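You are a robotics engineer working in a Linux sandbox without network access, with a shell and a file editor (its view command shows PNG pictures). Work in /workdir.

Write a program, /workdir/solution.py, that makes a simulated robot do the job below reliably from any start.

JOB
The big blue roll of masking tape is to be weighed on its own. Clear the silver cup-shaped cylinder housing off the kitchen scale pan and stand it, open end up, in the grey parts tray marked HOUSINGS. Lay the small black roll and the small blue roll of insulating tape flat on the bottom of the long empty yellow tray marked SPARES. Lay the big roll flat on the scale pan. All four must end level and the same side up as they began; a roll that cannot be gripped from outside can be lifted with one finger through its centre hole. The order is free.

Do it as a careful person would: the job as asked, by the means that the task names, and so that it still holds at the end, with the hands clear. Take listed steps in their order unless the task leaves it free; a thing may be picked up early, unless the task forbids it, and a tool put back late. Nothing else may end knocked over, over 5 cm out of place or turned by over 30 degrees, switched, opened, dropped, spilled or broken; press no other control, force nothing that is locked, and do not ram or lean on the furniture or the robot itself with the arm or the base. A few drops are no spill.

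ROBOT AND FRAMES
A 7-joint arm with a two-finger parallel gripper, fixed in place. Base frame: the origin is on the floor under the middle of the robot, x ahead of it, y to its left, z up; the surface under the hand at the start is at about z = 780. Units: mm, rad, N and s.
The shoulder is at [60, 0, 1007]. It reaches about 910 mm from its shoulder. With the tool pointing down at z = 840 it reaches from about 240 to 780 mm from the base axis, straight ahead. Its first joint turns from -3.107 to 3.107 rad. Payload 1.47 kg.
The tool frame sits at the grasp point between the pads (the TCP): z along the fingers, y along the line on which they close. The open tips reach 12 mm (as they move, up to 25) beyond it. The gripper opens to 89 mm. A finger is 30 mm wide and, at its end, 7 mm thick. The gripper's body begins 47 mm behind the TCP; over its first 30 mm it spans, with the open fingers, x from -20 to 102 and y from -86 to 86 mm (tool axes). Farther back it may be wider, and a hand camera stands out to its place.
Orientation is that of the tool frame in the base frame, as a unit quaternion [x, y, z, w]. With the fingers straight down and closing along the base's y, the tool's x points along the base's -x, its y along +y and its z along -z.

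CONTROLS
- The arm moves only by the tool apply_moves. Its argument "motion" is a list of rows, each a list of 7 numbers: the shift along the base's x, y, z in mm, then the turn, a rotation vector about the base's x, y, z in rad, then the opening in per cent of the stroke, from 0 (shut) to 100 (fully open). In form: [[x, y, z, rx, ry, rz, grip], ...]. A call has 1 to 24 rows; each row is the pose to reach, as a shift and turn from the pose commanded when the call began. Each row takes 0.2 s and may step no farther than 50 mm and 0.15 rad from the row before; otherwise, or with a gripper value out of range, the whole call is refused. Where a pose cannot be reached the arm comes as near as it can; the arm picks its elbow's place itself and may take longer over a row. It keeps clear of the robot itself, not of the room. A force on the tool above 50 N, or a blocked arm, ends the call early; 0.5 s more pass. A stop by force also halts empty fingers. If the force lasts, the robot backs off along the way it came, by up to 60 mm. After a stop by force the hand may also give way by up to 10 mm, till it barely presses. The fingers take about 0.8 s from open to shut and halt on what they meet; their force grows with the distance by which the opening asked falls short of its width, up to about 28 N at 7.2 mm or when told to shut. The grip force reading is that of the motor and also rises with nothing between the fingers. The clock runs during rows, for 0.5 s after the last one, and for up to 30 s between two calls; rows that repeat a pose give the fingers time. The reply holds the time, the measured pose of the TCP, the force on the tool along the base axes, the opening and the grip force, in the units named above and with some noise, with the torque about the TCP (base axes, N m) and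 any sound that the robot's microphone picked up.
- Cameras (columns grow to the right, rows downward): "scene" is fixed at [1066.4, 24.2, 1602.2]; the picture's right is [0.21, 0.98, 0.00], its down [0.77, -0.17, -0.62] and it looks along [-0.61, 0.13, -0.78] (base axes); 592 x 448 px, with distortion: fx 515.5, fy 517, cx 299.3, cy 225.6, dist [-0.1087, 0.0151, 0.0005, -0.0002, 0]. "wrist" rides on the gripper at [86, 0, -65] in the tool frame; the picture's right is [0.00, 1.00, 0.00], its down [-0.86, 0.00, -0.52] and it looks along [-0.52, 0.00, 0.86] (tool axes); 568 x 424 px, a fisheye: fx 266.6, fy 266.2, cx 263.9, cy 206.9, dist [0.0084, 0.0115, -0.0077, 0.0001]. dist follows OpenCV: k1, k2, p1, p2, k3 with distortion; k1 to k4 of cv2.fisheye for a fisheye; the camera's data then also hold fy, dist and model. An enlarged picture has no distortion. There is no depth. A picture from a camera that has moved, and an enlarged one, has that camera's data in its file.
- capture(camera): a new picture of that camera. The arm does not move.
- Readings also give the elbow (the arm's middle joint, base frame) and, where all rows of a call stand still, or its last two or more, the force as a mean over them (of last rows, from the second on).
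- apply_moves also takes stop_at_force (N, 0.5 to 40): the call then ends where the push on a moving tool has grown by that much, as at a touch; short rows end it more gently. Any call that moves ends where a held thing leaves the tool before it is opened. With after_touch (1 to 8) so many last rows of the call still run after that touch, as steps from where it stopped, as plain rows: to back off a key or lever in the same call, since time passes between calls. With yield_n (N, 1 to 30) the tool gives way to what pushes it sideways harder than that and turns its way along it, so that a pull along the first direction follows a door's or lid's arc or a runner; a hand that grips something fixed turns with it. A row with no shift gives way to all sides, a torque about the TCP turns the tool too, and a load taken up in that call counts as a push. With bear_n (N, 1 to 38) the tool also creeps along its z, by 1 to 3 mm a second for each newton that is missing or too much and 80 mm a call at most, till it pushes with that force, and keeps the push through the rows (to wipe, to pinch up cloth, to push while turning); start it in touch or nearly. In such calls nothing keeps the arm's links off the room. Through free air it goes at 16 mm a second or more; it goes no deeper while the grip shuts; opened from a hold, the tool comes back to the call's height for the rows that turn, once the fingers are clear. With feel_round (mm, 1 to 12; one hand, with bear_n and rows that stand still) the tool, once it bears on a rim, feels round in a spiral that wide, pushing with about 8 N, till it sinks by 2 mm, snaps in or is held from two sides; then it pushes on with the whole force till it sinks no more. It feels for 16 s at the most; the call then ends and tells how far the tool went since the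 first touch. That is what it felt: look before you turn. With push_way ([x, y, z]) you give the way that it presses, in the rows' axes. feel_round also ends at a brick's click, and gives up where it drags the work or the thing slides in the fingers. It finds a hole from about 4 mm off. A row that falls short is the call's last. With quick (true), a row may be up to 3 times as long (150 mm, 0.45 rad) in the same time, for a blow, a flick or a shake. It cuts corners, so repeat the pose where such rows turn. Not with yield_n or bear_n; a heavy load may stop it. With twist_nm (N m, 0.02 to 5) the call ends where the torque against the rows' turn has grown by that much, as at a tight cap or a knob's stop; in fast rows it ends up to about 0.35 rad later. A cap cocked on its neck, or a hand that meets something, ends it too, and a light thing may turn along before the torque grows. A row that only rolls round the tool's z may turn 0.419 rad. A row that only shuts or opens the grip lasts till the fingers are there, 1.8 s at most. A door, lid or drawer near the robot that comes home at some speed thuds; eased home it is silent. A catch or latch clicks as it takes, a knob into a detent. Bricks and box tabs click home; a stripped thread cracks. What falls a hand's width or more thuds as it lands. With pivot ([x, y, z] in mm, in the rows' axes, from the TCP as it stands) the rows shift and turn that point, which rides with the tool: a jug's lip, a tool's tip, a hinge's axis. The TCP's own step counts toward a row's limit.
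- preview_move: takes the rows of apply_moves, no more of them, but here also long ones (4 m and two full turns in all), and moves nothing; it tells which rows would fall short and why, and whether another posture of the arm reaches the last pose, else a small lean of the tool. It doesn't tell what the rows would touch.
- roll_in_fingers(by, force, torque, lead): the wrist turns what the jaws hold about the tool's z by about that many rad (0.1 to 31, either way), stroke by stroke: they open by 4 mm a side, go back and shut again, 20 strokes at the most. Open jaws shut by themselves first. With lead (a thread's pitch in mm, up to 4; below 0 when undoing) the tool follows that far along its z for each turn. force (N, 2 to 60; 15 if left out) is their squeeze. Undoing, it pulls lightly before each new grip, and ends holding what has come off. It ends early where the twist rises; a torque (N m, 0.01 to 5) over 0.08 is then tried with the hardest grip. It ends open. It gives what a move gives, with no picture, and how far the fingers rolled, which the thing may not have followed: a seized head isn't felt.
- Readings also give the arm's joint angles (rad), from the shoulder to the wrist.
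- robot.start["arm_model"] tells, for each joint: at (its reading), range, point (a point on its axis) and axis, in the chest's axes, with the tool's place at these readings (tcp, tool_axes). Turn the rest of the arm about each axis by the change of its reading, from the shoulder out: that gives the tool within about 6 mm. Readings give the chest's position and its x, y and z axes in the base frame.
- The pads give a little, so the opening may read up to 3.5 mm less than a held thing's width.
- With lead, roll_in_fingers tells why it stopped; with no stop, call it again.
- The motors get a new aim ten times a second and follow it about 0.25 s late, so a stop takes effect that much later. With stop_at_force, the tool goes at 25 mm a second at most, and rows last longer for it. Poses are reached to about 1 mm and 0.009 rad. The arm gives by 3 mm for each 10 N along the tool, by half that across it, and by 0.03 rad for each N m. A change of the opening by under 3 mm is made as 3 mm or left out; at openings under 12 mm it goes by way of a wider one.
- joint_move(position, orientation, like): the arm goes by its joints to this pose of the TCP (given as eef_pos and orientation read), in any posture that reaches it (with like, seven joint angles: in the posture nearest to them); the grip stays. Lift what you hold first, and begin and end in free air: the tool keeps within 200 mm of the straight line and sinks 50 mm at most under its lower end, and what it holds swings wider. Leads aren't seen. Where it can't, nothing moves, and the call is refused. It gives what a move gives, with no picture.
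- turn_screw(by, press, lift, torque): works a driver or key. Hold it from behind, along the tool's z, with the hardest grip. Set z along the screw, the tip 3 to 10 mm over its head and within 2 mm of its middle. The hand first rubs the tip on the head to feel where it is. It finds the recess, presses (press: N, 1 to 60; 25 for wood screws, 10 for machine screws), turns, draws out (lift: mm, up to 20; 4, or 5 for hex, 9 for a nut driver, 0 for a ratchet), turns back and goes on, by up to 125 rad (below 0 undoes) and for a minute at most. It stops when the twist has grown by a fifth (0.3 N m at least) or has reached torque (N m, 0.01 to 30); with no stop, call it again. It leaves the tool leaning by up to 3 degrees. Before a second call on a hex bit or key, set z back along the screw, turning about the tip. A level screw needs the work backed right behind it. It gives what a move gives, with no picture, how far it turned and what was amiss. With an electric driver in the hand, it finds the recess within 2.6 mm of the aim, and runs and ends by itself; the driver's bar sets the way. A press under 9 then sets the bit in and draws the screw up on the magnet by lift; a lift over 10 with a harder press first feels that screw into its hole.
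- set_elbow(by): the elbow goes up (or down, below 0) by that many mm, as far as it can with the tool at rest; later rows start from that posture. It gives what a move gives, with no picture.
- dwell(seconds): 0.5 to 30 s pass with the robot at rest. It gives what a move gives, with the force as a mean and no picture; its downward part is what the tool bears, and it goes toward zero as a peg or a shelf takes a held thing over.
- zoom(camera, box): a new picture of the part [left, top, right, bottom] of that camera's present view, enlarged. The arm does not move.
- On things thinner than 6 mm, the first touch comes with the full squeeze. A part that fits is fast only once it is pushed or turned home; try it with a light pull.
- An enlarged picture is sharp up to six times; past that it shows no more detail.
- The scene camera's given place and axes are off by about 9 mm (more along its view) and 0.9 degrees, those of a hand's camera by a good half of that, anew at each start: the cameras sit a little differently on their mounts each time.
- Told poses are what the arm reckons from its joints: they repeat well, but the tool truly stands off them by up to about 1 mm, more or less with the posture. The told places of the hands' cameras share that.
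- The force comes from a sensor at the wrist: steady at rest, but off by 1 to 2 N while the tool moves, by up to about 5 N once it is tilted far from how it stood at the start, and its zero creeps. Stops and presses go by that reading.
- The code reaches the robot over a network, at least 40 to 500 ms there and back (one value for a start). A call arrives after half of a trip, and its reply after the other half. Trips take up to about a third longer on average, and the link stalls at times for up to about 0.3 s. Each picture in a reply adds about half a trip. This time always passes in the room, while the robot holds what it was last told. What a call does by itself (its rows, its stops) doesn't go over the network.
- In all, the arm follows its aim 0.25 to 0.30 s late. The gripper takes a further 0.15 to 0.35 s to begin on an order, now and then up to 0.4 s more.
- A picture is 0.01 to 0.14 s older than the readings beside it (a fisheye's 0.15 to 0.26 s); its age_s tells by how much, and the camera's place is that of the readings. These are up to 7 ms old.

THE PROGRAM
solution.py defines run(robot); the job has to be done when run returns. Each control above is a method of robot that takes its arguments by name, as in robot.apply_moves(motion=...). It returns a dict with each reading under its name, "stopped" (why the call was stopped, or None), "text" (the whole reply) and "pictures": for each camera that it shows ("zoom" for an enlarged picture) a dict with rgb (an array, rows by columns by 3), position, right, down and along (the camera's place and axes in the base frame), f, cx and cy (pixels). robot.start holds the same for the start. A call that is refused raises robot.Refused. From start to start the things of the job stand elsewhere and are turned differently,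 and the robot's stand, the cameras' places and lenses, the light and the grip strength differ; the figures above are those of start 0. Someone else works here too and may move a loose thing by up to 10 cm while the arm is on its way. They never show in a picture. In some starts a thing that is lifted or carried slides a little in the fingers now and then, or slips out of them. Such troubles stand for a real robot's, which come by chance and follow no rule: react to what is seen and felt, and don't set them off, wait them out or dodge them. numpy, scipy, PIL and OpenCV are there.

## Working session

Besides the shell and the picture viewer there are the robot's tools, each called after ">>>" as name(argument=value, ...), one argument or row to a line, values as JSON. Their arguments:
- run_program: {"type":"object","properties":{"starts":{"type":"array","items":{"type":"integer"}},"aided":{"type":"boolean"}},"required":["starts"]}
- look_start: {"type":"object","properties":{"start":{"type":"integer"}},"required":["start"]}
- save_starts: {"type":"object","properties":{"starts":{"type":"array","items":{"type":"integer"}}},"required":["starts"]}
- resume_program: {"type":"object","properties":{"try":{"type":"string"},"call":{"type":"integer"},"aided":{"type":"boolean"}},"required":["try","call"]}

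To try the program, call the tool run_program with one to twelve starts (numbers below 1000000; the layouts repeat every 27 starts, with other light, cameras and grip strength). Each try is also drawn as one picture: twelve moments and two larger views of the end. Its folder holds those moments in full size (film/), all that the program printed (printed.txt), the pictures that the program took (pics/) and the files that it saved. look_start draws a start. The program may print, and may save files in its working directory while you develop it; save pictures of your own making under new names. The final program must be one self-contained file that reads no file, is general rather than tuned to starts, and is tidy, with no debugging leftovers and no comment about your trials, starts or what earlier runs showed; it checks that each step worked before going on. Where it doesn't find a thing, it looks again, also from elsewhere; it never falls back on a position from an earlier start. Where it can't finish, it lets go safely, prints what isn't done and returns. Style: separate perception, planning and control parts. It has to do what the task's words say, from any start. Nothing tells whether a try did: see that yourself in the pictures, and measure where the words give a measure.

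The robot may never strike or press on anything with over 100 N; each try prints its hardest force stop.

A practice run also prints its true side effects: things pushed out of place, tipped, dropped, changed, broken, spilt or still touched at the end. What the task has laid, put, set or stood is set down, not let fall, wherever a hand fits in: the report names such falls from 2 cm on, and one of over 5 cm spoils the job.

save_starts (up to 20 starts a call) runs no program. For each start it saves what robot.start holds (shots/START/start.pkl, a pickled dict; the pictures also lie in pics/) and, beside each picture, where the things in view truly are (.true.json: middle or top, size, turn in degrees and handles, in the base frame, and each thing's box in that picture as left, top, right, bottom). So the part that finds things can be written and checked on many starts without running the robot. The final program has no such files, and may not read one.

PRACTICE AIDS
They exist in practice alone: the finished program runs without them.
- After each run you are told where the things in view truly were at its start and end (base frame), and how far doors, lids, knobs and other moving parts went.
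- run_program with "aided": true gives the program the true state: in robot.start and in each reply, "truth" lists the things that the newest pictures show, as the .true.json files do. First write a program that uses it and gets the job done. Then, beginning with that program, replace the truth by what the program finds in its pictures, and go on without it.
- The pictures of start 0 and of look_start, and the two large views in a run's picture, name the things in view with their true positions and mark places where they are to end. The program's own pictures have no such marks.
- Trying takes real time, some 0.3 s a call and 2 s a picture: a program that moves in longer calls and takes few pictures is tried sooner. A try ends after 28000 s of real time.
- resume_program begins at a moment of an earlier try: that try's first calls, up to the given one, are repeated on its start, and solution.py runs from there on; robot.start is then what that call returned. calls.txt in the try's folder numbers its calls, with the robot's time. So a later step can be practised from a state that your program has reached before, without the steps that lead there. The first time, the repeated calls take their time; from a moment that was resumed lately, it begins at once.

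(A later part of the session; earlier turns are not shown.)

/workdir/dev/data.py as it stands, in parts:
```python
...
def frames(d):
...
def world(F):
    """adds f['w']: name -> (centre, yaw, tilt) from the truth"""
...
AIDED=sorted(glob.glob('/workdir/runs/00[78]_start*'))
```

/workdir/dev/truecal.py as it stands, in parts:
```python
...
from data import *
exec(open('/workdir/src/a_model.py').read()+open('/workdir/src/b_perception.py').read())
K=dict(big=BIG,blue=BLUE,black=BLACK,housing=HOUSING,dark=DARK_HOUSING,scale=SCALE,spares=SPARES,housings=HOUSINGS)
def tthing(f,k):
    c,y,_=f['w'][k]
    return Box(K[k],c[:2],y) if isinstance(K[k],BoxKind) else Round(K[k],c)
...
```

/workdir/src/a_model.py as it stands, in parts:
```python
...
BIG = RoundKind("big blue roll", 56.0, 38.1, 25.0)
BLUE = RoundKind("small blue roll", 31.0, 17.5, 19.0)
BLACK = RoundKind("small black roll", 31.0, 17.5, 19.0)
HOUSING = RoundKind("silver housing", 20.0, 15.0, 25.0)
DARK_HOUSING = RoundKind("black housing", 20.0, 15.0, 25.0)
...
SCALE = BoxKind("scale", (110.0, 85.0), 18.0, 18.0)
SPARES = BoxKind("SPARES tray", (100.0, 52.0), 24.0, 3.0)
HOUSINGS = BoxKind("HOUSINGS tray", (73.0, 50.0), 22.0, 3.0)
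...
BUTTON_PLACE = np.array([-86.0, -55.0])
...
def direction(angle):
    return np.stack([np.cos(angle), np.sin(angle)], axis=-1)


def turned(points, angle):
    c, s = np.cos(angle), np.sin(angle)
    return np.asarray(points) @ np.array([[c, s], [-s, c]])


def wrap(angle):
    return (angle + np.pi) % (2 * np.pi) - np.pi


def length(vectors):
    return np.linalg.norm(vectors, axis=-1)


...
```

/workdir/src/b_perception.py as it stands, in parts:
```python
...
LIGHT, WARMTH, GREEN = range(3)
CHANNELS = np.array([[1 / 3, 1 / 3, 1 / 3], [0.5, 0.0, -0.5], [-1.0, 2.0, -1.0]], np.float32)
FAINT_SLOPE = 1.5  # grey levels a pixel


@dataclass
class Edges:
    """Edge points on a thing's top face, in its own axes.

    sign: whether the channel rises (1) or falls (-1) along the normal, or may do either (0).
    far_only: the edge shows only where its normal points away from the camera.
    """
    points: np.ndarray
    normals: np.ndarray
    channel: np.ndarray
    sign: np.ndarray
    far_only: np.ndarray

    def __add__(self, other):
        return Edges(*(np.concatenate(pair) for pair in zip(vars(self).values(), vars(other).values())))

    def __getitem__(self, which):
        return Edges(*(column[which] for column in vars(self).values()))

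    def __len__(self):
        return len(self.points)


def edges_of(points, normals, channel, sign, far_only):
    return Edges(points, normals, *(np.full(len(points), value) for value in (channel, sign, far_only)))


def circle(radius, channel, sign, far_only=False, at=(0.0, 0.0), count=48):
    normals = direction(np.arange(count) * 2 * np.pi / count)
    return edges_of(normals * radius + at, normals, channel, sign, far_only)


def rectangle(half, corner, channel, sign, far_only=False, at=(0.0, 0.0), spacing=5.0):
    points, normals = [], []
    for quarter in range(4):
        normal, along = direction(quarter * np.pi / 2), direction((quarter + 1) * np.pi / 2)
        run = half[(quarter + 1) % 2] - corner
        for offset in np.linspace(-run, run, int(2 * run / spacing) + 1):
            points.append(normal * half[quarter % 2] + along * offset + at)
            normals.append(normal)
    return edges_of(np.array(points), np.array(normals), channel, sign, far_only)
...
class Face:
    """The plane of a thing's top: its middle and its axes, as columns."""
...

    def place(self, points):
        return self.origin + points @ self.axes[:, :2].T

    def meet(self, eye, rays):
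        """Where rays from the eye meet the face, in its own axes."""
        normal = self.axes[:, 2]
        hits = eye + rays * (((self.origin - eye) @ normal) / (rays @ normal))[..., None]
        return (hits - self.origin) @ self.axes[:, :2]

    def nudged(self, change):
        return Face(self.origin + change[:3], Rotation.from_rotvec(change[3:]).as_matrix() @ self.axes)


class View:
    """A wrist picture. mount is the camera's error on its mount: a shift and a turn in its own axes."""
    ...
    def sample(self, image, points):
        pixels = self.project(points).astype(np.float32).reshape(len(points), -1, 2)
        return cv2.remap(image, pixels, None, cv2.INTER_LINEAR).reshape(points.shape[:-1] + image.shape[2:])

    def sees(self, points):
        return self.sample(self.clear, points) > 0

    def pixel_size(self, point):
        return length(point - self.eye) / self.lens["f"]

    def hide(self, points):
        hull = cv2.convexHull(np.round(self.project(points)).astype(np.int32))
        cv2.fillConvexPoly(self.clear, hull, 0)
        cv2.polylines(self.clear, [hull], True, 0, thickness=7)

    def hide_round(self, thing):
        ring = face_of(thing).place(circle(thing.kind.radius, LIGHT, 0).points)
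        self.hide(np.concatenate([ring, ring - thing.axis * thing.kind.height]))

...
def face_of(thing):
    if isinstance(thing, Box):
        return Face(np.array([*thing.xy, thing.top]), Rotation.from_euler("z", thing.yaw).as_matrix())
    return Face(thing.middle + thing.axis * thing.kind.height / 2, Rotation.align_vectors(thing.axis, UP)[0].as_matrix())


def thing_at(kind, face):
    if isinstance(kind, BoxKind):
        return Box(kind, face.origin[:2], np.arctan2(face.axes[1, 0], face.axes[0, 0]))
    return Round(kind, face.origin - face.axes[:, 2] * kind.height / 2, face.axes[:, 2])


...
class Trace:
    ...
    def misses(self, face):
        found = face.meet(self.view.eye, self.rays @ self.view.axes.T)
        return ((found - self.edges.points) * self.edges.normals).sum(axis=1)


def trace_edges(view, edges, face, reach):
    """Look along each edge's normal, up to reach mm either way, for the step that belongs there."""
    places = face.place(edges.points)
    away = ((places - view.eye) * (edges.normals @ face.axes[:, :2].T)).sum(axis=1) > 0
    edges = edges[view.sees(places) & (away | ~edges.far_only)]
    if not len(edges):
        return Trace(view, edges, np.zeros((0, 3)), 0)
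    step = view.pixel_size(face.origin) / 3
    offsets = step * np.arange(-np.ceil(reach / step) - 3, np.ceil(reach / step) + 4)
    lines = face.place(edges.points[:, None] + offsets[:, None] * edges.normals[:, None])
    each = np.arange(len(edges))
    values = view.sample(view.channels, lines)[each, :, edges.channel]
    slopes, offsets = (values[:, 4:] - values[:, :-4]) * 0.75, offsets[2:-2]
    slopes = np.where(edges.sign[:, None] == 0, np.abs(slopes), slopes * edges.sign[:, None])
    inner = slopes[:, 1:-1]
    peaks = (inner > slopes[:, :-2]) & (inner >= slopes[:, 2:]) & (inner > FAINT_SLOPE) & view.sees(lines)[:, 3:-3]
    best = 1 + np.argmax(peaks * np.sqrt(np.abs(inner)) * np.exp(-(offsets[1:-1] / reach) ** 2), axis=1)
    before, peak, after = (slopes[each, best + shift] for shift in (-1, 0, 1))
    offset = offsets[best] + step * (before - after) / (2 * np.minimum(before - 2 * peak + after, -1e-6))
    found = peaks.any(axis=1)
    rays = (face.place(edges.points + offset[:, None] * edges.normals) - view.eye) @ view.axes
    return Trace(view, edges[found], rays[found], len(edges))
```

View /workdir/dev/v.png

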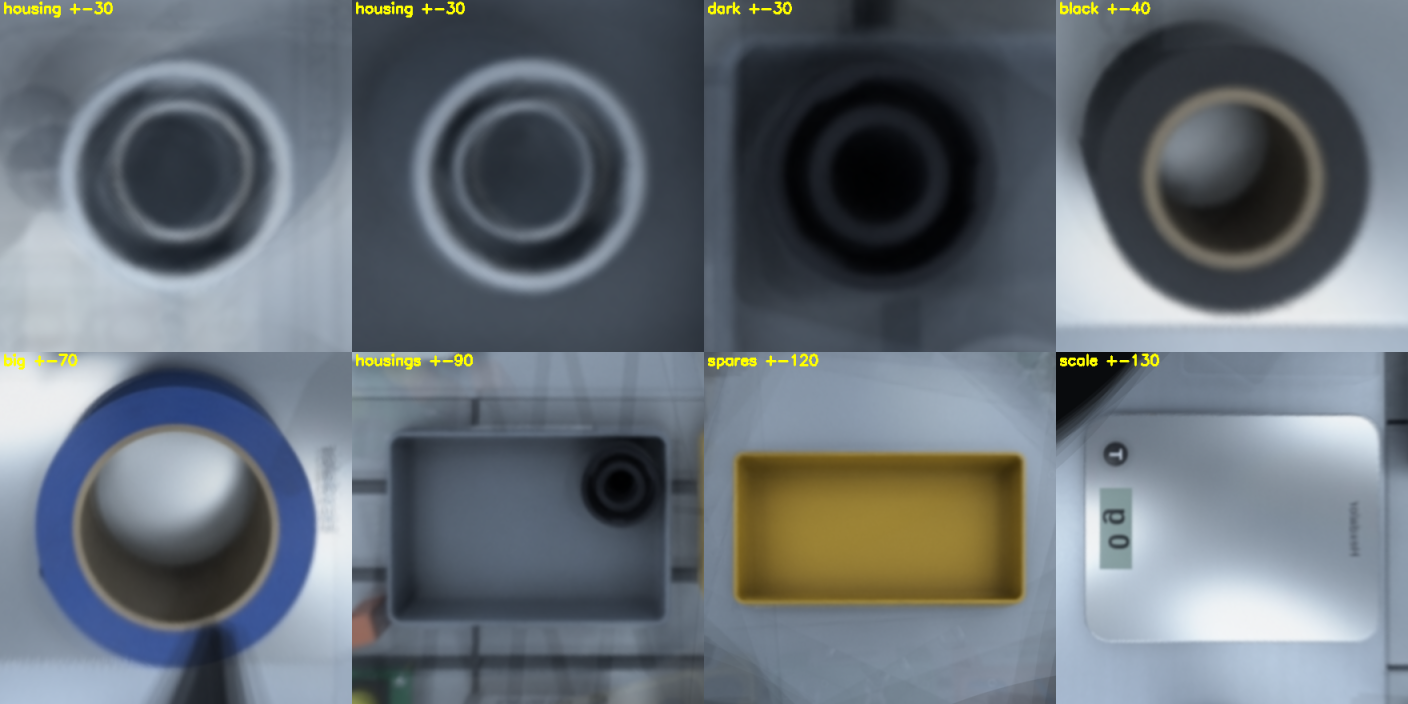

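```bash
cd /workdir; python3 - <<'E'
s=open('src/b_perception.py').read()
a=s.index('def edges_of('); b=s.index('@dataclass\nclass Face')
s=s[:a]+'''def edges_of(points, normals, channel, sign, far_only=False, rise=0.0):
    return Edges(points, normals, *(np.full(len(points), value) for value in (channel, sign, far_only, rise)))


def ring(radius, count=48):
    return radius * direction(np.arange(count) * 2 * np.pi / count)


def circle(radius, channel, sign, at=(0.0, 0.0), count=48, **traits):
    return edges_of(ring(radius, count) + at, ring(1.0, count), channel, sign, **traits)


def rectangle(half, corner, channel, sign, at=(0.0, 0.0), spacing=5.0, **traits):
    points, normals = [], []
    for quarter in range(4):
        normal, along = direction(quarter * np.pi / 2), direction((quarter + 1) * np.pi / 2)
        run = half[(quarter + 1) % 2] - corner
        for offset in np.linspace(-run, run, int(2 * run / spacing) + 1):
            points.append(normal * half[quarter % 2] + along * offset + at)
            normals.append(normal)
    return edges_of(np.array(points), np.array(normals), channel, sign, **traits)


def roll_edges(kind, channel):
    """The card core's two edges and the tape's outline."""
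    return (circle(kind.hole + CORE, channel, -1, count=96) + circle(kind.hole, LIGHT, 1, far_only=True)
            + circle(kind.radius, channel, 1, far_only=True))


PATTERNS = {
    BIG: roll_edges(BIG, WARMTH),
    BLUE: roll_edges(BLUE, WARMTH),
    BLACK: roll_edges(BLACK, LIGHT),
    HOUSING: (circle(HOUSING.hole, LIGHT, 1, count=72) + circle(19.8, LIGHT, 0, count=24)
              + circle(12.2, LIGHT, -1, count=24, rise=-1.5) + circle(10.0, LIGHT, 1, count=24, rise=-1.5)),
    DARK_HOUSING: (circle(DARK_HOUSING.hole, LIGHT, 1) + circle(DARK_HOUSING.radius, LIGHT, 1, far_only=True)
                   + circle(11.9, LIGHT, -1, count=36, rise=-1.5) + circle(8.4, LIGHT, 1, count=24, rise=-1.5)),
    SCALE: (rectangle((109.0, 84.0), 20, LIGHT, 0, spacing=8.0)
            + rectangle(DISPLAY_HALF, 2, GREEN, -1, at=DISPLAY_PLACE, spacing=2.5)
            + circle(8.8, LIGHT, 1, at=BUTTON_PLACE, count=32, rise=1.5)),
    SPARES: rectangle(SPARES.half, 8, WARMTH, -1, far_only=True) + rectangle((97.0, 49.0), 8, LIGHT, 1),
    HOUSINGS: rectangle(HOUSINGS.half, 8, LIGHT, 0, spacing=8.0) + rectangle((70.0, 47.2), 7, LIGHT, 1, spacing=3.0),
}


'''+s[b:]
s=s.replace("FAINT_SLOPE = 1.5  # grey levels a pixel\n","""FAINT_SLOPE = 1.5  # grey levels a pixel
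CORE = 3.0
DISPLAY_PLACE, DISPLAY_HALF = np.array([-86.0, 0.0]), (12.0, 30.0)
""")
s=s.replace("    far_only: np.ndarray\n","    far_only: np.ndarray\n    rise: np.ndarray\n").replace("""points away from the camera.
    \"\"\"""","""points away from the camera.
    rise: its height over the face.
    \"\"\"""")
s=s.replace('''    def place(self, points):
        return self.origin + points @ self.axes[:, :2].T

    def meet(self, eye, rays):''','''    def place(self, points, rise=0.0):
        return self.origin + points @ self.axes[:, :2].T + np.multiply.outer(rise, self.axes[:, 2])

    def meet(self, eye, rays, rise=0.0):''').replace("(((self.origin - eye) @ normal) / (rays","(((self.origin - eye) @ normal + rise) / (rays")
s=s.replace("self.rays @ self.view.axes.T)","self.rays @ self.view.axes.T, self.edges.rise)")
s=s.replace("offsets[:, None] * edges.normals[:, None])","offsets[:, None] * edges.normals[:, None], edges.rise[:, None])").replace("offset[:, None] * edges.normals) - view.eye","offset[:, None] * edges.normals, edges.rise) - view.eye")
s=s.replace('''        ring = face_of(thing).place(circle(thing.kind.radius, LIGHT, 0).points)
        self.hide(np.concatenate([ring, ring - thing.axis * thing.kind.height]))''','''        rim = face_of(thing).place(ring(thing.kind.radius))
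        self.hide(np.concatenate([rim, rim - thing.axis * thing.kind.height]))''')
s+='''@dataclass
class Fit:
    """quality: the share of the edges in view that lie where they should; shown: the share in view."""
    face: Face
    trace: Trace
    quality: float
    shown: float


SLIDE, SLIDE_AND_TURN, SLIDE_AND_RISE, ANY_WAY = [0, 1], [0, 1, 5], [0, 1, 2], [0, 1, 2, 3, 4]


def fit_face(view, kind, face, freedoms):
    """Move the face, in the given freedoms, till the kind's pattern lies on the picture's edges."""
    edges = PATTERNS[kind]
    basis = np.diag([1, 1, 1, *[1 / length(edges.points).max()] * 3])[freedoms]
    pixel = view.pixel_size(face.origin)
    for reach in (2.5 + pixel, 1.0 + pixel, 2 * pixel):
        trace = trace_edges(view, edges, face, reach)
        if len(trace.edges) < 20:
            return Fit(face, trace, 0.0, 0.0)
        change = least_squares(lambda x: np.r_[trace.misses(face.nudged(x @ basis)), 0.03 * x], np.zeros(len(basis)),
                               loss="soft_l1", f_scale=0.5 * pixel, max_nfev=15).x
        face = face.nudged(change @ basis)
    agreement = np.exp(-0.5 * (trace.misses(face) / (0.3 + 0.5 * pixel)) ** 2)
    return Fit(face, trace, agreement.sum() / trace.looked_for, view.sees(face.place(edges.points)).mean())


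class TopView:
    """The directions of a picture's edges, redrawn on a level plane, for matching patterns against."""

    def __init__(self, view, middle, half, cell):
        self.view, self.cell, self.count = view, cell, int(half / cell)
        self.face = Face(middle, np.eye(3))
        ticks = cell * np.arange(-self.count, self.count + 1)
        self.grid = np.stack(np.meshgrid(ticks, ticks), axis=-1)
        places = self.face.place(self.grid)
        sampled = view.sample(np.dstack([view.channels, view.clear]), places)
        smooth = cv2.GaussianBlur(sampled[..., :3], (0, 0), 0.7)
        slope = np.gradient(smooth, axis=1) + 1j * np.gradient(smooth, axis=0)
        self.slope = slope / np.hypot(np.abs(slope), FAINT_SLOPE) * sampled[..., 3:]

    def match(self, edges, axes):
        """How well the edges fit, from 0 to 1, with their middle at each cell and their face turned to the axes."""
        face, eye = Face(self.face.origin, axes), self.view.eye
        spots, beside = (self.face.meet(eye, face.place(points, edges.rise) - eye)
                         for points in (edges.points, edges.points + turned(edges.normals, np.pi / 2)))
        normals = (beside - spots) @ [-1j, 1] / length(beside - spots)
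        cells = np.round(spots / self.cell).astype(int)
        size = np.abs(cells).max()
        score = np.zeros(self.grid.shape[:2], np.float32)
        for channel, signed in set(zip(edges.channel, edges.sign != 0)):
            own = (edges.channel == channel) & ((edges.sign != 0) == signed)
            kernel = np.zeros((2 * size + 1, 2 * size + 1), np.complex64)
            np.add.at(kernel, tuple(cells[own].T[::-1] + size), normals[own] * edges.sign[own] if signed else normals[own] ** 2)
            slope = self.slope[..., channel] ** (1 if signed else 2)
            for part in (np.real, np.imag):
                score += cv2.filter2D(part(slope).copy(), -1, part(kernel).copy(), borderType=cv2.BORDER_CONSTANT)
        return score / len(edges)


def likely_faces(view, kind, around, within, tops, turns, count=4):
    """The best matches of the kind's pattern near a place, over the given heights of its top and turns."""
    edges = PATTERNS[kind]
    extent = length(edges.points).max()
    matches = []
    for top in tops:
        top_view = TopView(view, np.array([*around, top]), within + 1.3 * extent, np.clip(extent / 40, 1.0, 1.6))
        near = length(top_view.grid) <= within
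        for axes in turns:
            score = top_view.match(edges, axes)
            peaks = near & (score > 0.15) & (score == cv2.dilate(score, np.ones((9, 9))))
            matches += [(value, Face(top_view.face.place(spot), axes)) for value, spot in zip(score[peaks], top_view.grid[peaks])]
    chosen = []
    for _, face in sorted(matches, key=lambda match: -match[0]):
        if all(length(face.place(edges.points) - other.place(edges.points)).max() > 0.2 * extent for other in chosen):
            chosen.append(face)
            if len(chosen) == count:
                break
    return chosen


def colour_on(view, face, points):
    places = face.place(points)
    shown = view.sees(places)
    return np.median(view.sample(view.rgb, places)[shown], axis=0) + 1 if shown.any() else np.full(3, np.nan)


'''
open('src/b_perception.py','w').write(s)
m=open('src/a_model.py').read().replace("20.0, 15.0, 25.0","20.0, 16.8, 25.0"); open('src/a_model.py','w').write(m)
E
cat > dev/ev1.py <<'E'
from truecal import *
import time,collections
cv2.setNumThreads(1)
M=pickle.load(open('/workdir/dev/mounts.pkl','rb'))
def yaws(n,span): return Rotation.from_euler('z',np.arange(n)*span/n).as_matrix()
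def one(d):
    out=[]
    for f in world(frames(d)):
        if f['tag'].split()[0] in('lifted','atpick','lost'): continue
        v=View(f['pic'],f['reading'],M[d])
        for k,kind in K.items():
            t=tthing(f,k); fa=face_of(t); rng=length(fa.origin-v.eye); cs=(v.eye[2]-fa.origin[2])/rng
            if cs<.55 or rng>420 or v.sees(fa.place(PATTERNS[kind].points)).mean()<.5 or f['w'][k][2]>3: continue
            box=isinstance(kind,BoxKind)
            if not box and t.foot>800: continue
            t0=time.time()
            c=likely_faces(v,kind,t.xy+[20,30],130,[t.top] if box else [781.5+kind.height,798+kind.height],(yaws(120,2*np.pi) if kind is SCALE else yaws(60,np.pi)) if box else [np.eye(3)])
            for i,g in enumerate(c):
                r=fit_face(v,kind,g,SLIDE_AND_TURN if box else SLIDE_AND_RISE)
                if box: cols=[colour_on(v,r.face,rectangle(np.array(kind.half)-1.5,8,0,0).points),colour_on(v,r.face,rectangle(np.array(kind.half)-20,0,0,0).points)]
                elif 'hous' in kind.name: cols=[colour_on(v,r.face,ring(18.3)),colour_on(v,r.face,ring(5))]
                else: cols=[colour_on(v,r.face,ring(kind.hole+1.5)),colour_on(v,r.face,ring(kind.radius-5))]
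                out.append(dict(d=d,n=f['n'],tag=f['tag'],k=k,i=i,q=r.quality,shown=r.shown,err=r.face.origin-fa.origin,rng=rng,cs=cs,cols=cols,med=np.median(v.channels[...,0][v.clear>0]),t=time.time()-t0,dyaw=wrap(2*(thing_at(kind,r.face).yaw-t.yaw))/2 if box else 0))
    return out
if __name__=='__main__':
    from multiprocessing import Pool
    R=sum(Pool(2).map(one,AIDED),[]); pickle.dump(R,open('ev1.pkl','wb'))
E
cat > dev/ev1s.py <<'E'
import pickle,numpy as np
np.set_printoptions(precision=2,suppress=True,linewidth=170)
R=pickle.load(open('ev1.pkl','rb'))
P=lambda x,p=(0,2,50,98,100): np.percentile(x,p)
for k in dict.fromkeys(r['k'] for r in R):
    G={}
    for r in R:
        if r['k']==k: G.setdefault((r['d'],r['n']),[]).append(r)
    good=lambda r: np.linalg.norm(r['err'])<(5 if k in('scale','spares','housings') else 22) and abs(r['dyaw'])<.05
    T=[max([r for r in g if good(r)],key=lambda r:r['q']) for g in G.values() if any(map(good,g))]; Fa=[r for g in G.values() for r in g if not good(r) and r['shown']>.45]
    print('==',k,len(G),'found',len(T),'q',P([r['q'] for r in T]),'false q',P([r['q'] for r in Fa] or [0],(50,90,99,100)),'t %.2f'%np.mean([g[-1]['t'] for g in G.values()]))
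    N=[r for r in T if r['rng']<230]; print('   near n',len(N),'q',P([r['q'] for r in N]),'xy',P([np.hypot(*r['err'][:2]) for r in N],(50,100)),'z',P([r['err'][2] for r in N]))
    for j in(0,1):
        c=np.array([r['cols'][j] for r in T]); m=np.array([r['med'] for r in T]); print('   col',j,'R/B',P(c[:,0]/c[:,2]),'L/med',P(c.mean(1)/m),'L',P(c.mean(1),(0,50,100)))
E
cd dev; export OMP_NUM_THREADS=1 OPENBLAS_NUM_THREADS=1; time python3 ev1.py; python3 ev1s.py
```

```text
Still running in the background as job /tmp/bash_jobs.1000/74a22a5b8e05 (pid 1797).
```

```bash
cd /workdir; ls; ls src dev; cat /tmp/bash_jobs.1000/74a22a5b8e05/rc; cat /tmp/bash_jobs.1000/74a22a5b8e05/stdout | tail -80; cat /tmp/bash_jobs.1000/74a22a5b8e05/stderr | tail
```

```text
dev
pics
runs
shots
solution.py
src
start0
dev:
aided_job.py
cam.py
data.py
ev1.py
ev1s.py
lib.py
log_tail.py
lv.py
m_scene0.png
m_scene1.png
m_scene2.png
m_wrist0.png
m_wrist1.png
m_wrist2.png
mounts.pkl
prof.py
tab.py
truecal.py
v.png

src:
a_model.py
b_perception.py
d_control.pycat: /tmp/bash_jobs.1000/74a22a5b8e05/rc: No such file or directory
```

```bash
cd /workdir; cat src/a_model.py
```

```text
"""Clear a kitchen scale, put the loose things in their trays and lay the big tape roll on the pan.

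Parts: model (sizes and poses), perception (wrist pictures to poses), planning (grips, places and
routes), control (arm moves) and the job, which ties them together. Units: mm, rad, N.
"""
from dataclasses import dataclass, field, replace

import cv2
import numpy as np
from scipy.ndimage import map_coordinates
from scipy.optimize import least_squares
from scipy.spatial.transform import Rotation

# ======================================================================================= model

BENCH = 780.0
SHOULDER = np.array([60.0, 0.0, 1007.0])
STROKE = 88.8
UP = np.array([0.0, 0.0, 1.0])


@dataclass(frozen=True)
class RoundKind:
    name: str
    radius: float
    hole: float
    height: float


@dataclass(frozen=True)
class BoxKind:
    """A tray or the scale: half sizes, and heights of the rim and of what things stand on."""
    name: str
    half: tuple
    height: float
    floor: float


BIG = RoundKind("big blue roll", 56.0, 38.1, 25.0)
BLUE = RoundKind("small blue roll", 31.0, 17.5, 19.0)
BLACK = RoundKind("small black roll", 31.0, 17.5, 19.0)
HOUSING = RoundKind("silver housing", 20.0, 16.8, 25.0)
DARK_HOUSING = RoundKind("black housing", 20.0, 16.8, 25.0)
BUTTON = RoundKind("tare button", 9.0, 0.0, 4.0)
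SCALE = BoxKind("scale", (110.0, 85.0), 18.0, 18.0)
SPARES = BoxKind("SPARES tray", (100.0, 52.0), 24.0, 3.0)
HOUSINGS = BoxKind("HOUSINGS tray", (73.0, 50.0), 22.0, 3.0)
TRAY_WALL = 4.0
PAN_MIDDLE, PAN_HALF = np.array([18.0, 0.0]), np.array([70.0, 73.0])  # in the scale's axes
BUTTON_PLACE = np.array([-86.0, -55.0])
GOALS = {HOUSING: HOUSINGS, BLACK: SPARES, BIG: SCALE, BLUE: SPARES}


def direction(angle):
    return np.stack([np.cos(angle), np.sin(angle)], axis=-1)


def turned(points, angle):
    c, s = np.cos(angle), np.sin(angle)
    return np.asarray(points) @ np.array([[c, s], [-s, c]])


def wrap(angle):
    return (angle + np.pi) % (2 * np.pi) - np.pi


def length(vectors):
    return np.linalg.norm(vectors, axis=-1)


def azimuth(point):
    return np.arctan2(point[..., 1] - SHOULDER[1], point[..., 0] - SHOULDER[0])


def tip_reach(opening):
    """How far the finger tips stand beyond the TCP; they swing forward as they close."""
    return float(np.interp(opening, [0, 13, 27, 44, 62, 76, STROKE], [24.6, 25.1, 24.9, 23.4, 20.3, 16.6, 12.0]))


@dataclass
class Round:
    """A roll or a housing: its middle and the way its axis points."""
    kind: RoundKind
    middle: np.ndarray
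    axis: np.ndarray = field(default_factory=UP.copy)

    @property
    def xy(self):
        return self.middle[:2]

    @property
    def tilt(self):
        return float(np.arccos(np.clip(self.axis[2], -1, 1)))

    @property
    def half_height(self):
        return self.kind.height / 2 * abs(np.cos(self.tilt)) + self.kind.radius * np.sin(self.tilt)

    @property
    def top(self):
        return self.middle[2] + self.half_height

    @property
    def foot(self):
        return self.middle[2] - self.half_height

    def gap(self, points):
        return length(points - self.xy) - self.kind.radius


@dataclass
class Box:
    """A tray or the scale, standing on the bench."""
    kind: BoxKind
    xy: np.ndarray
    yaw: float

    @property
    def top(self):
        return BENCH + self.kind.height

    @property
    def floor(self):
        return BENCH + self.kind.floor

    def to_own(self, points):
        return turned(points - self.xy, -self.yaw)

    def to_base(self, points):
        return turned(points, self.yaw) + self.xy

    def outside(self, points):
        """Distance from the outline; below 0 inside it."""
        beyond = np.abs(self.to_own(points)) - self.kind.half
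        return length(np.maximum(beyond, 0)) + np.minimum(beyond.max(axis=-1), 0)

    def gap(self, points):
        """Distance from what is solid: a tray's walls, or the scale's whole body."""
        outside = self.outside(points)
        return outside if self.kind is SCALE else np.maximum(outside, -outside - TRAY_WALL)


@dataclass
class Pose:
    """A tool pose. heading: the side on which the camera stands; lean: the fingers' slant away from it."""
    position: np.ndarray
    heading: float
    lean: float = 0.0

    @property
    def rotation(self):
        return Rotation.from_euler("ZXY", [self.heading, np.pi, -self.lean])

    @property
    def twist(self):
        """About the angle of the arm's last joint."""
        return wrap(azimuth(self.position) - self.heading)

    def at_height(self, z):
        return replace(self, position=np.array([*self.position[:2], z]))

    def shifted(self, by):
        return replace(self, position=self.position + by)


class Setback(Exception):
    """A step did not work out; the job looks at the bench again and goes on from what it sees."""
```

```bash
cd /workdir; cat src/b_perception.py
```

```text
# ================================================================================== perception

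LIGHT, WARMTH, GREEN = range(3)
CHANNELS = np.array([[1 / 3, 1 / 3, 1 / 3], [0.5, 0.0, -0.5], [-1.0, 2.0, -1.0]], np.float32)
FAINT_SLOPE = 1.5  # grey levels a pixel
CORE = 3.0
DISPLAY_PLACE, DISPLAY_HALF = np.array([-86.0, 0.0]), (12.0, 30.0)


@dataclass
class Edges:
    """Edge points on a thing's top face, in its own axes.

    sign: whether the channel rises (1) or falls (-1) along the normal, or may do either (0).
    far_only: the edge shows only where its normal points away from the camera.
    rise: its height over the face.
    """
    points: np.ndarray
    normals: np.ndarray
    channel: np.ndarray
    sign: np.ndarray
    far_only: np.ndarray
    rise: np.ndarray

    def __add__(self, other):
        return Edges(*(np.concatenate(pair) for pair in zip(vars(self).values(), vars(other).values())))

    def __getitem__(self, which):
        return Edges(*(column[which] for column in vars(self).values()))

    def __len__(self):
        return len(self.points)


def edges_of(points, normals, channel, sign, far_only=False, rise=0.0):
    return Edges(points, normals, *(np.full(len(points), value) for value in (channel, sign, far_only, rise)))


def ring(radius, count=48):
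    return radius * direction(np.arange(count) * 2 * np.pi / count)


def circle(radius, channel, sign, at=(0.0, 0.0), count=48, **traits):
    return edges_of(ring(radius, count) + at, ring(1.0, count), channel, sign, **traits)


def rectangle(half, corner, channel, sign, at=(0.0, 0.0), spacing=5.0, **traits):
    points, normals = [], []
    for quarter in range(4):
        normal, along = direction(quarter * np.pi / 2), direction((quarter + 1) * np.pi / 2)
        run = half[(quarter + 1) % 2] - corner
        for offset in np.linspace(-run, run, int(2 * run / spacing) + 1):
            points.append(normal * half[quarter % 2] + along * offset + at)
            normals.append(normal)
    return edges_of(np.array(points), np.array(normals), channel, sign, **traits)


def roll_edges(kind, channel):
    """The card core's two edges and the tape's outline."""
    return (circle(kind.hole + CORE, channel, -1, count=96) + circle(kind.hole, LIGHT, 1, far_only=True)
            + circle(kind.radius, channel, 1, far_only=True))


PATTERNS = {
    BIG: roll_edges(BIG, WARMTH),
    BLUE: roll_edges(BLUE, WARMTH),
    BLACK: roll_edges(BLACK, LIGHT),
    HOUSING: (circle(HOUSING.hole, LIGHT, 1, count=72) + circle(19.8, LIGHT, 0, count=24)
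              + circle(12.2, LIGHT, -1, count=24, rise=-1.5) + circle(10.0, LIGHT, 1, count=24, rise=-1.5)),
    DARK_HOUSING: (circle(DARK_HOUSING.hole, LIGHT, 1) + circle(DARK_HOUSING.radius, LIGHT, 1, far_only=True)
                   + circle(11.9, LIGHT, -1, count=36, rise=-1.5) + circle(8.4, LIGHT, 1, count=24, rise=-1.5)),
    SCALE: (rectangle((109.0, 84.0), 20, LIGHT, 0, spacing=8.0)
            + rectangle(DISPLAY_HALF, 2, GREEN, -1, at=DISPLAY_PLACE, spacing=2.5)
            + circle(8.8, LIGHT, 1, at=BUTTON_PLACE, count=32, rise=1.5)),
    SPARES: rectangle(SPARES.half, 8, WARMTH, -1, far_only=True) + rectangle((97.0, 49.0), 8, LIGHT, 1),
    HOUSINGS: rectangle(HOUSINGS.half, 8, LIGHT, 0, spacing=8.0) + rectangle((70.0, 47.2), 7, LIGHT, 1, spacing=3.0),
}


@dataclass
class Face:
    """The plane of a thing's top: its middle and its axes, as columns."""
    origin: np.ndarray
    axes: np.ndarray

    def place(self, points, rise=0.0):
        return self.origin + points @ self.axes[:, :2].T + np.multiply.outer(rise, self.axes[:, 2])

    def meet(self, eye, rays, rise=0.0):
        """Where rays from the eye meet the face, in its own axes."""
        normal = self.axes[:, 2]
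        hits = eye + rays * (((self.origin - eye) @ normal + rise) / (rays @ normal))[..., None]
        return (hits - self.origin) @ self.axes[:, :2]

    def nudged(self, change):
        return Face(self.origin + change[:3], Rotation.from_rotvec(change[3:]).as_matrix() @ self.axes)


class View:
    """A wrist picture. mount is the camera's error on its mount: a shift and a turn in its own axes."""

    def __init__(self, picture, reading, mount):
        self.lens = picture
        self.rgb = picture["rgb"].astype(np.float32)
        self.channels = cv2.GaussianBlur(self.rgb, (0, 0), 0.7) @ CHANNELS.T
        self.told_axes = np.column_stack([picture["right"], picture["down"], picture["along"]])
        self.set_mount(mount)
        self.clear = np.ones(self.rgb.shape[:2], np.uint8)
        self._hide_gripper(reading)

    def set_mount(self, mount):
        self.eye = self.lens["position"] + self.told_axes @ mount[:3]
        self.axes = self.told_axes @ Rotation.from_rotvec(mount[3:]).as_matrix()

    def project(self, points):
        local = (points - self.eye) @ self.axes
        sideways = np.maximum(length(local[..., :2]), 1e-9)
        angle = np.arctan2(sideways, local[..., 2])
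        bent = angle * np.polyval([*self.lens["dist"][3::-1], 1.0], np.minimum(angle, 1.5) ** 2)
        scale = np.array([self.lens["f"], self.lens["fy"]])
        return local[..., :2] * (bent / sideways)[..., None] * scale + [self.lens["cx"], self.lens["cy"]]

    def sample(self, image, points):
        pixels = self.project(points).astype(np.float32).reshape(len(points), -1, 2)
        return cv2.remap(image, pixels, None, cv2.INTER_LINEAR).reshape(points.shape[:-1] + image.shape[2:])

    def sees(self, points):
        return self.sample(self.clear, points) > 0

    def pixel_size(self, point):
        return length(point - self.eye) / self.lens["f"]

    def hide(self, points):
        hull = cv2.convexHull(np.round(self.project(points)).astype(np.int32))
        cv2.fillConvexPoly(self.clear, hull, 0)
        cv2.polylines(self.clear, [hull], True, 0, thickness=7)

    def hide_round(self, thing):
        rim = face_of(thing).place(ring(thing.kind.radius))
        self.hide(np.concatenate([rim, rim - thing.axis * thing.kind.height]))

    def _hide_gripper(self, reading):
        rows, columns = np.indices(self.clear.shape)
        self.clear[np.hypot(columns - self.lens["cx"], rows - self.lens["cy"]) > 1.11 * self.lens["f"]] = 0
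        cv2.rectangle(self.clear, (0, 0), self.clear.shape[::-1], 0, thickness=7)
        pad, tip = reading["opening"] / 2, tip_reach(reading["opening"])
        blocks = [(16, (pad, pad + 7.5), (tip - 40, tip)), (8, (pad + 7, pad + 14.5), (tip - 40, tip - 8)),
                  (14, (pad + 2, pad + 20), (tip - 60, tip - 41)), (12, (pad + 2, pad + 42), (tip - 75, tip - 55)),
                  (20, (0, 55), (-60, -45))]
        tool = Rotation.from_quat(reading["orientation"])
        for half, across, along in blocks:
            for side in (1, -1):
                corners = [(x, side * y, z) for x in (-half, half) for y in across for z in along]
                self.hide(tool.apply(corners) + reading["eef_pos"])


def face_of(thing):
    if isinstance(thing, Box):
        return Face(np.array([*thing.xy, thing.top]), Rotation.from_euler("z", thing.yaw).as_matrix())
    return Face(thing.middle + thing.axis * thing.kind.height / 2, Rotation.align_vectors(thing.axis, UP)[0].as_matrix())


def thing_at(kind, face):
    if isinstance(kind, BoxKind):
        return Box(kind, face.origin[:2], np.arctan2(face.axes[1, 0], face.axes[0, 0]))
    return Round(kind, face.origin - face.axes[:, 2] * kind.height / 2, face.axes[:, 2])


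@dataclass
class Trace:
    """The edges of a pattern that were found in a view, as rays in the camera's axes."""
    view: View
    edges: Edges
    rays: np.ndarray
    looked_for: int

    def misses(self, face):
        found = face.meet(self.view.eye, self.rays @ self.view.axes.T, self.edges.rise)
        return ((found - self.edges.points) * self.edges.normals).sum(axis=1)


def trace_edges(view, edges, face, reach):
    """Look along each edge's normal, up to reach mm either way, for the step that belongs there."""
    places = face.place(edges.points)
    away = ((places - view.eye) * (edges.normals @ face.axes[:, :2].T)).sum(axis=1) > 0
    edges = edges[view.sees(places) & (away | ~edges.far_only)]
    if not len(edges):
        return Trace(view, edges, np.zeros((0, 3)), 0)
    step = view.pixel_size(face.origin) / 3
    offsets = step * np.arange(-np.ceil(reach / step) - 3, np.ceil(reach / step) + 4)
    lines = face.place(edges.points[:, None] + offsets[:, None] * edges.normals[:, None], edges.rise[:, None])
    each = np.arange(len(edges))
    values = view.sample(view.channels, lines)[each, :, edges.channel]
    slopes, offsets = (values[:, 4:] - values[:, :-4]) * 0.75, offsets[2:-2]
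    slopes = np.where(edges.sign[:, None] == 0, np.abs(slopes), slopes * edges.sign[:, None])
    inner = slopes[:, 1:-1]
    peaks = (inner > slopes[:, :-2]) & (inner >= slopes[:, 2:]) & (inner > FAINT_SLOPE) & view.sees(lines)[:, 3:-3]
    best = 1 + np.argmax(peaks * np.sqrt(np.abs(inner)) * np.exp(-(offsets[1:-1] / reach) ** 2), axis=1)
    before, peak, after = (slopes[each, best + shift] for shift in (-1, 0, 1))
    offset = offsets[best] + step * (before - after) / (2 * np.minimum(before - 2 * peak + after, -1e-6))
    found = peaks.any(axis=1)
    rays = (face.place(edges.points + offset[:, None] * edges.normals, edges.rise) - view.eye) @ view.axes
    return Trace(view, edges[found], rays[found], len(edges))


@dataclass
class Fit:
    """quality: the share of the edges in view that lie where they should; shown: the share in view."""
    face: Face
    trace: Trace
    quality: float
    shown: float


SLIDE, SLIDE_AND_TURN, SLIDE_AND_RISE, ANY_WAY = [0, 1], [0, 1, 5], [0, 1, 2], [0, 1, 2, 3, 4]


def fit_face(view, kind, face, freedoms):
    """Move the face, in the given freedoms, till the kind's pattern lies on the picture's edges."""
    edges = PATTERNS[kind]
    basis = np.diag([1, 1, 1, *[1 / length(edges.points).max()] * 3])[freedoms]
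    pixel = view.pixel_size(face.origin)
    for reach in (2.5 + pixel, 1.0 + pixel, 2 * pixel):
        trace = trace_edges(view, edges, face, reach)
        if len(trace.edges) < 20:
            return Fit(face, trace, 0.0, 0.0)
        change = least_squares(lambda x: np.r_[trace.misses(face.nudged(x @ basis)), 0.03 * x], np.zeros(len(basis)),
                               loss="soft_l1", f_scale=0.5 * pixel, max_nfev=15).x
        face = face.nudged(change @ basis)
    agreement = np.exp(-0.5 * (trace.misses(face) / (0.3 + 0.5 * pixel)) ** 2)
    return Fit(face, trace, agreement.sum() / trace.looked_for, view.sees(face.place(edges.points)).mean())


class TopView:
    """The directions of a picture's edges, redrawn on a level plane, for matching patterns against."""

    def __init__(self, view, middle, half, cell):
        self.view, self.cell, self.count = view, cell, int(half / cell)
        self.face = Face(middle, np.eye(3))
        ticks = cell * np.arange(-self.count, self.count + 1)
        self.grid = np.stack(np.meshgrid(ticks, ticks), axis=-1)
        places = self.face.place(self.grid)
        sampled = view.sample(np.dstack([view.channels, view.clear]), places)
        smooth = cv2.GaussianBlur(sampled[..., :3], (0, 0), 0.7)
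        slope = np.gradient(smooth, axis=1) + 1j * np.gradient(smooth, axis=0)
        self.slope = slope / np.hypot(np.abs(slope), FAINT_SLOPE) * sampled[..., 3:]

    def match(self, edges, axes):
        """How well the edges fit, from 0 to 1, with their middle at each cell and their face turned to the axes."""
        face, eye = Face(self.face.origin, axes), self.view.eye
        spots, beside = (self.face.meet(eye, face.place(points, edges.rise) - eye)
                         for points in (edges.points, edges.points + turned(edges.normals, np.pi / 2)))
        normals = (beside - spots) @ [-1j, 1] / length(beside - spots)
        cells = np.round(spots / self.cell).astype(int)
        size = np.abs(cells).max()
        score = np.zeros(self.grid.shape[:2], np.float32)
        for channel, signed in set(zip(edges.channel, edges.sign != 0)):
            own = (edges.channel == channel) & ((edges.sign != 0) == signed)
            kernel = np.zeros((2 * size + 1, 2 * size + 1), np.complex64)
            np.add.at(kernel, tuple(cells[own].T[::-1] + size), normals[own] * edges.sign[own] if signed else normals[own] ** 2)
            slope = self.slope[..., channel] ** (1 if signed else 2)
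            for part in (np.real, np.imag):
                score += cv2.filter2D(part(slope).copy(), -1, part(kernel).copy(), borderType=cv2.BORDER_CONSTANT)
        return score / len(edges)


def likely_faces(view, kind, around, within, tops, turns, count=4):
    """The best matches of the kind's pattern near a place, over the given heights of its top and turns."""
    edges = PATTERNS[kind]
    extent = length(edges.points).max()
    matches = []
    for top in tops:
        top_view = TopView(view, np.array([*around, top]), within + 1.3 * extent, np.clip(extent / 40, 1.0, 1.6))
        near = length(top_view.grid) <= within
        for axes in turns:
            score = top_view.match(edges, axes)
            peaks = near & (score > 0.15) & (score == cv2.dilate(score, np.ones((9, 9))))
            matches += [(value, Face(top_view.face.place(spot), axes)) for value, spot in zip(score[peaks], top_view.grid[peaks])]
    chosen = []
    for _, face in sorted(matches, key=lambda match: -match[0]):
        if all(length(face.place(edges.points) - other.place(edges.points)).max() > 0.2 * extent for other in chosen):
            chosen.append(face)
            if len(chosen) == count:
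                break
    return chosen


def colour_on(view, face, points):
    places = face.place(points)
    shown = view.sees(places)
    return np.median(view.sample(view.rgb, places)[shown], axis=0) + 1 if shown.any() else np.full(3, np.nan)
```

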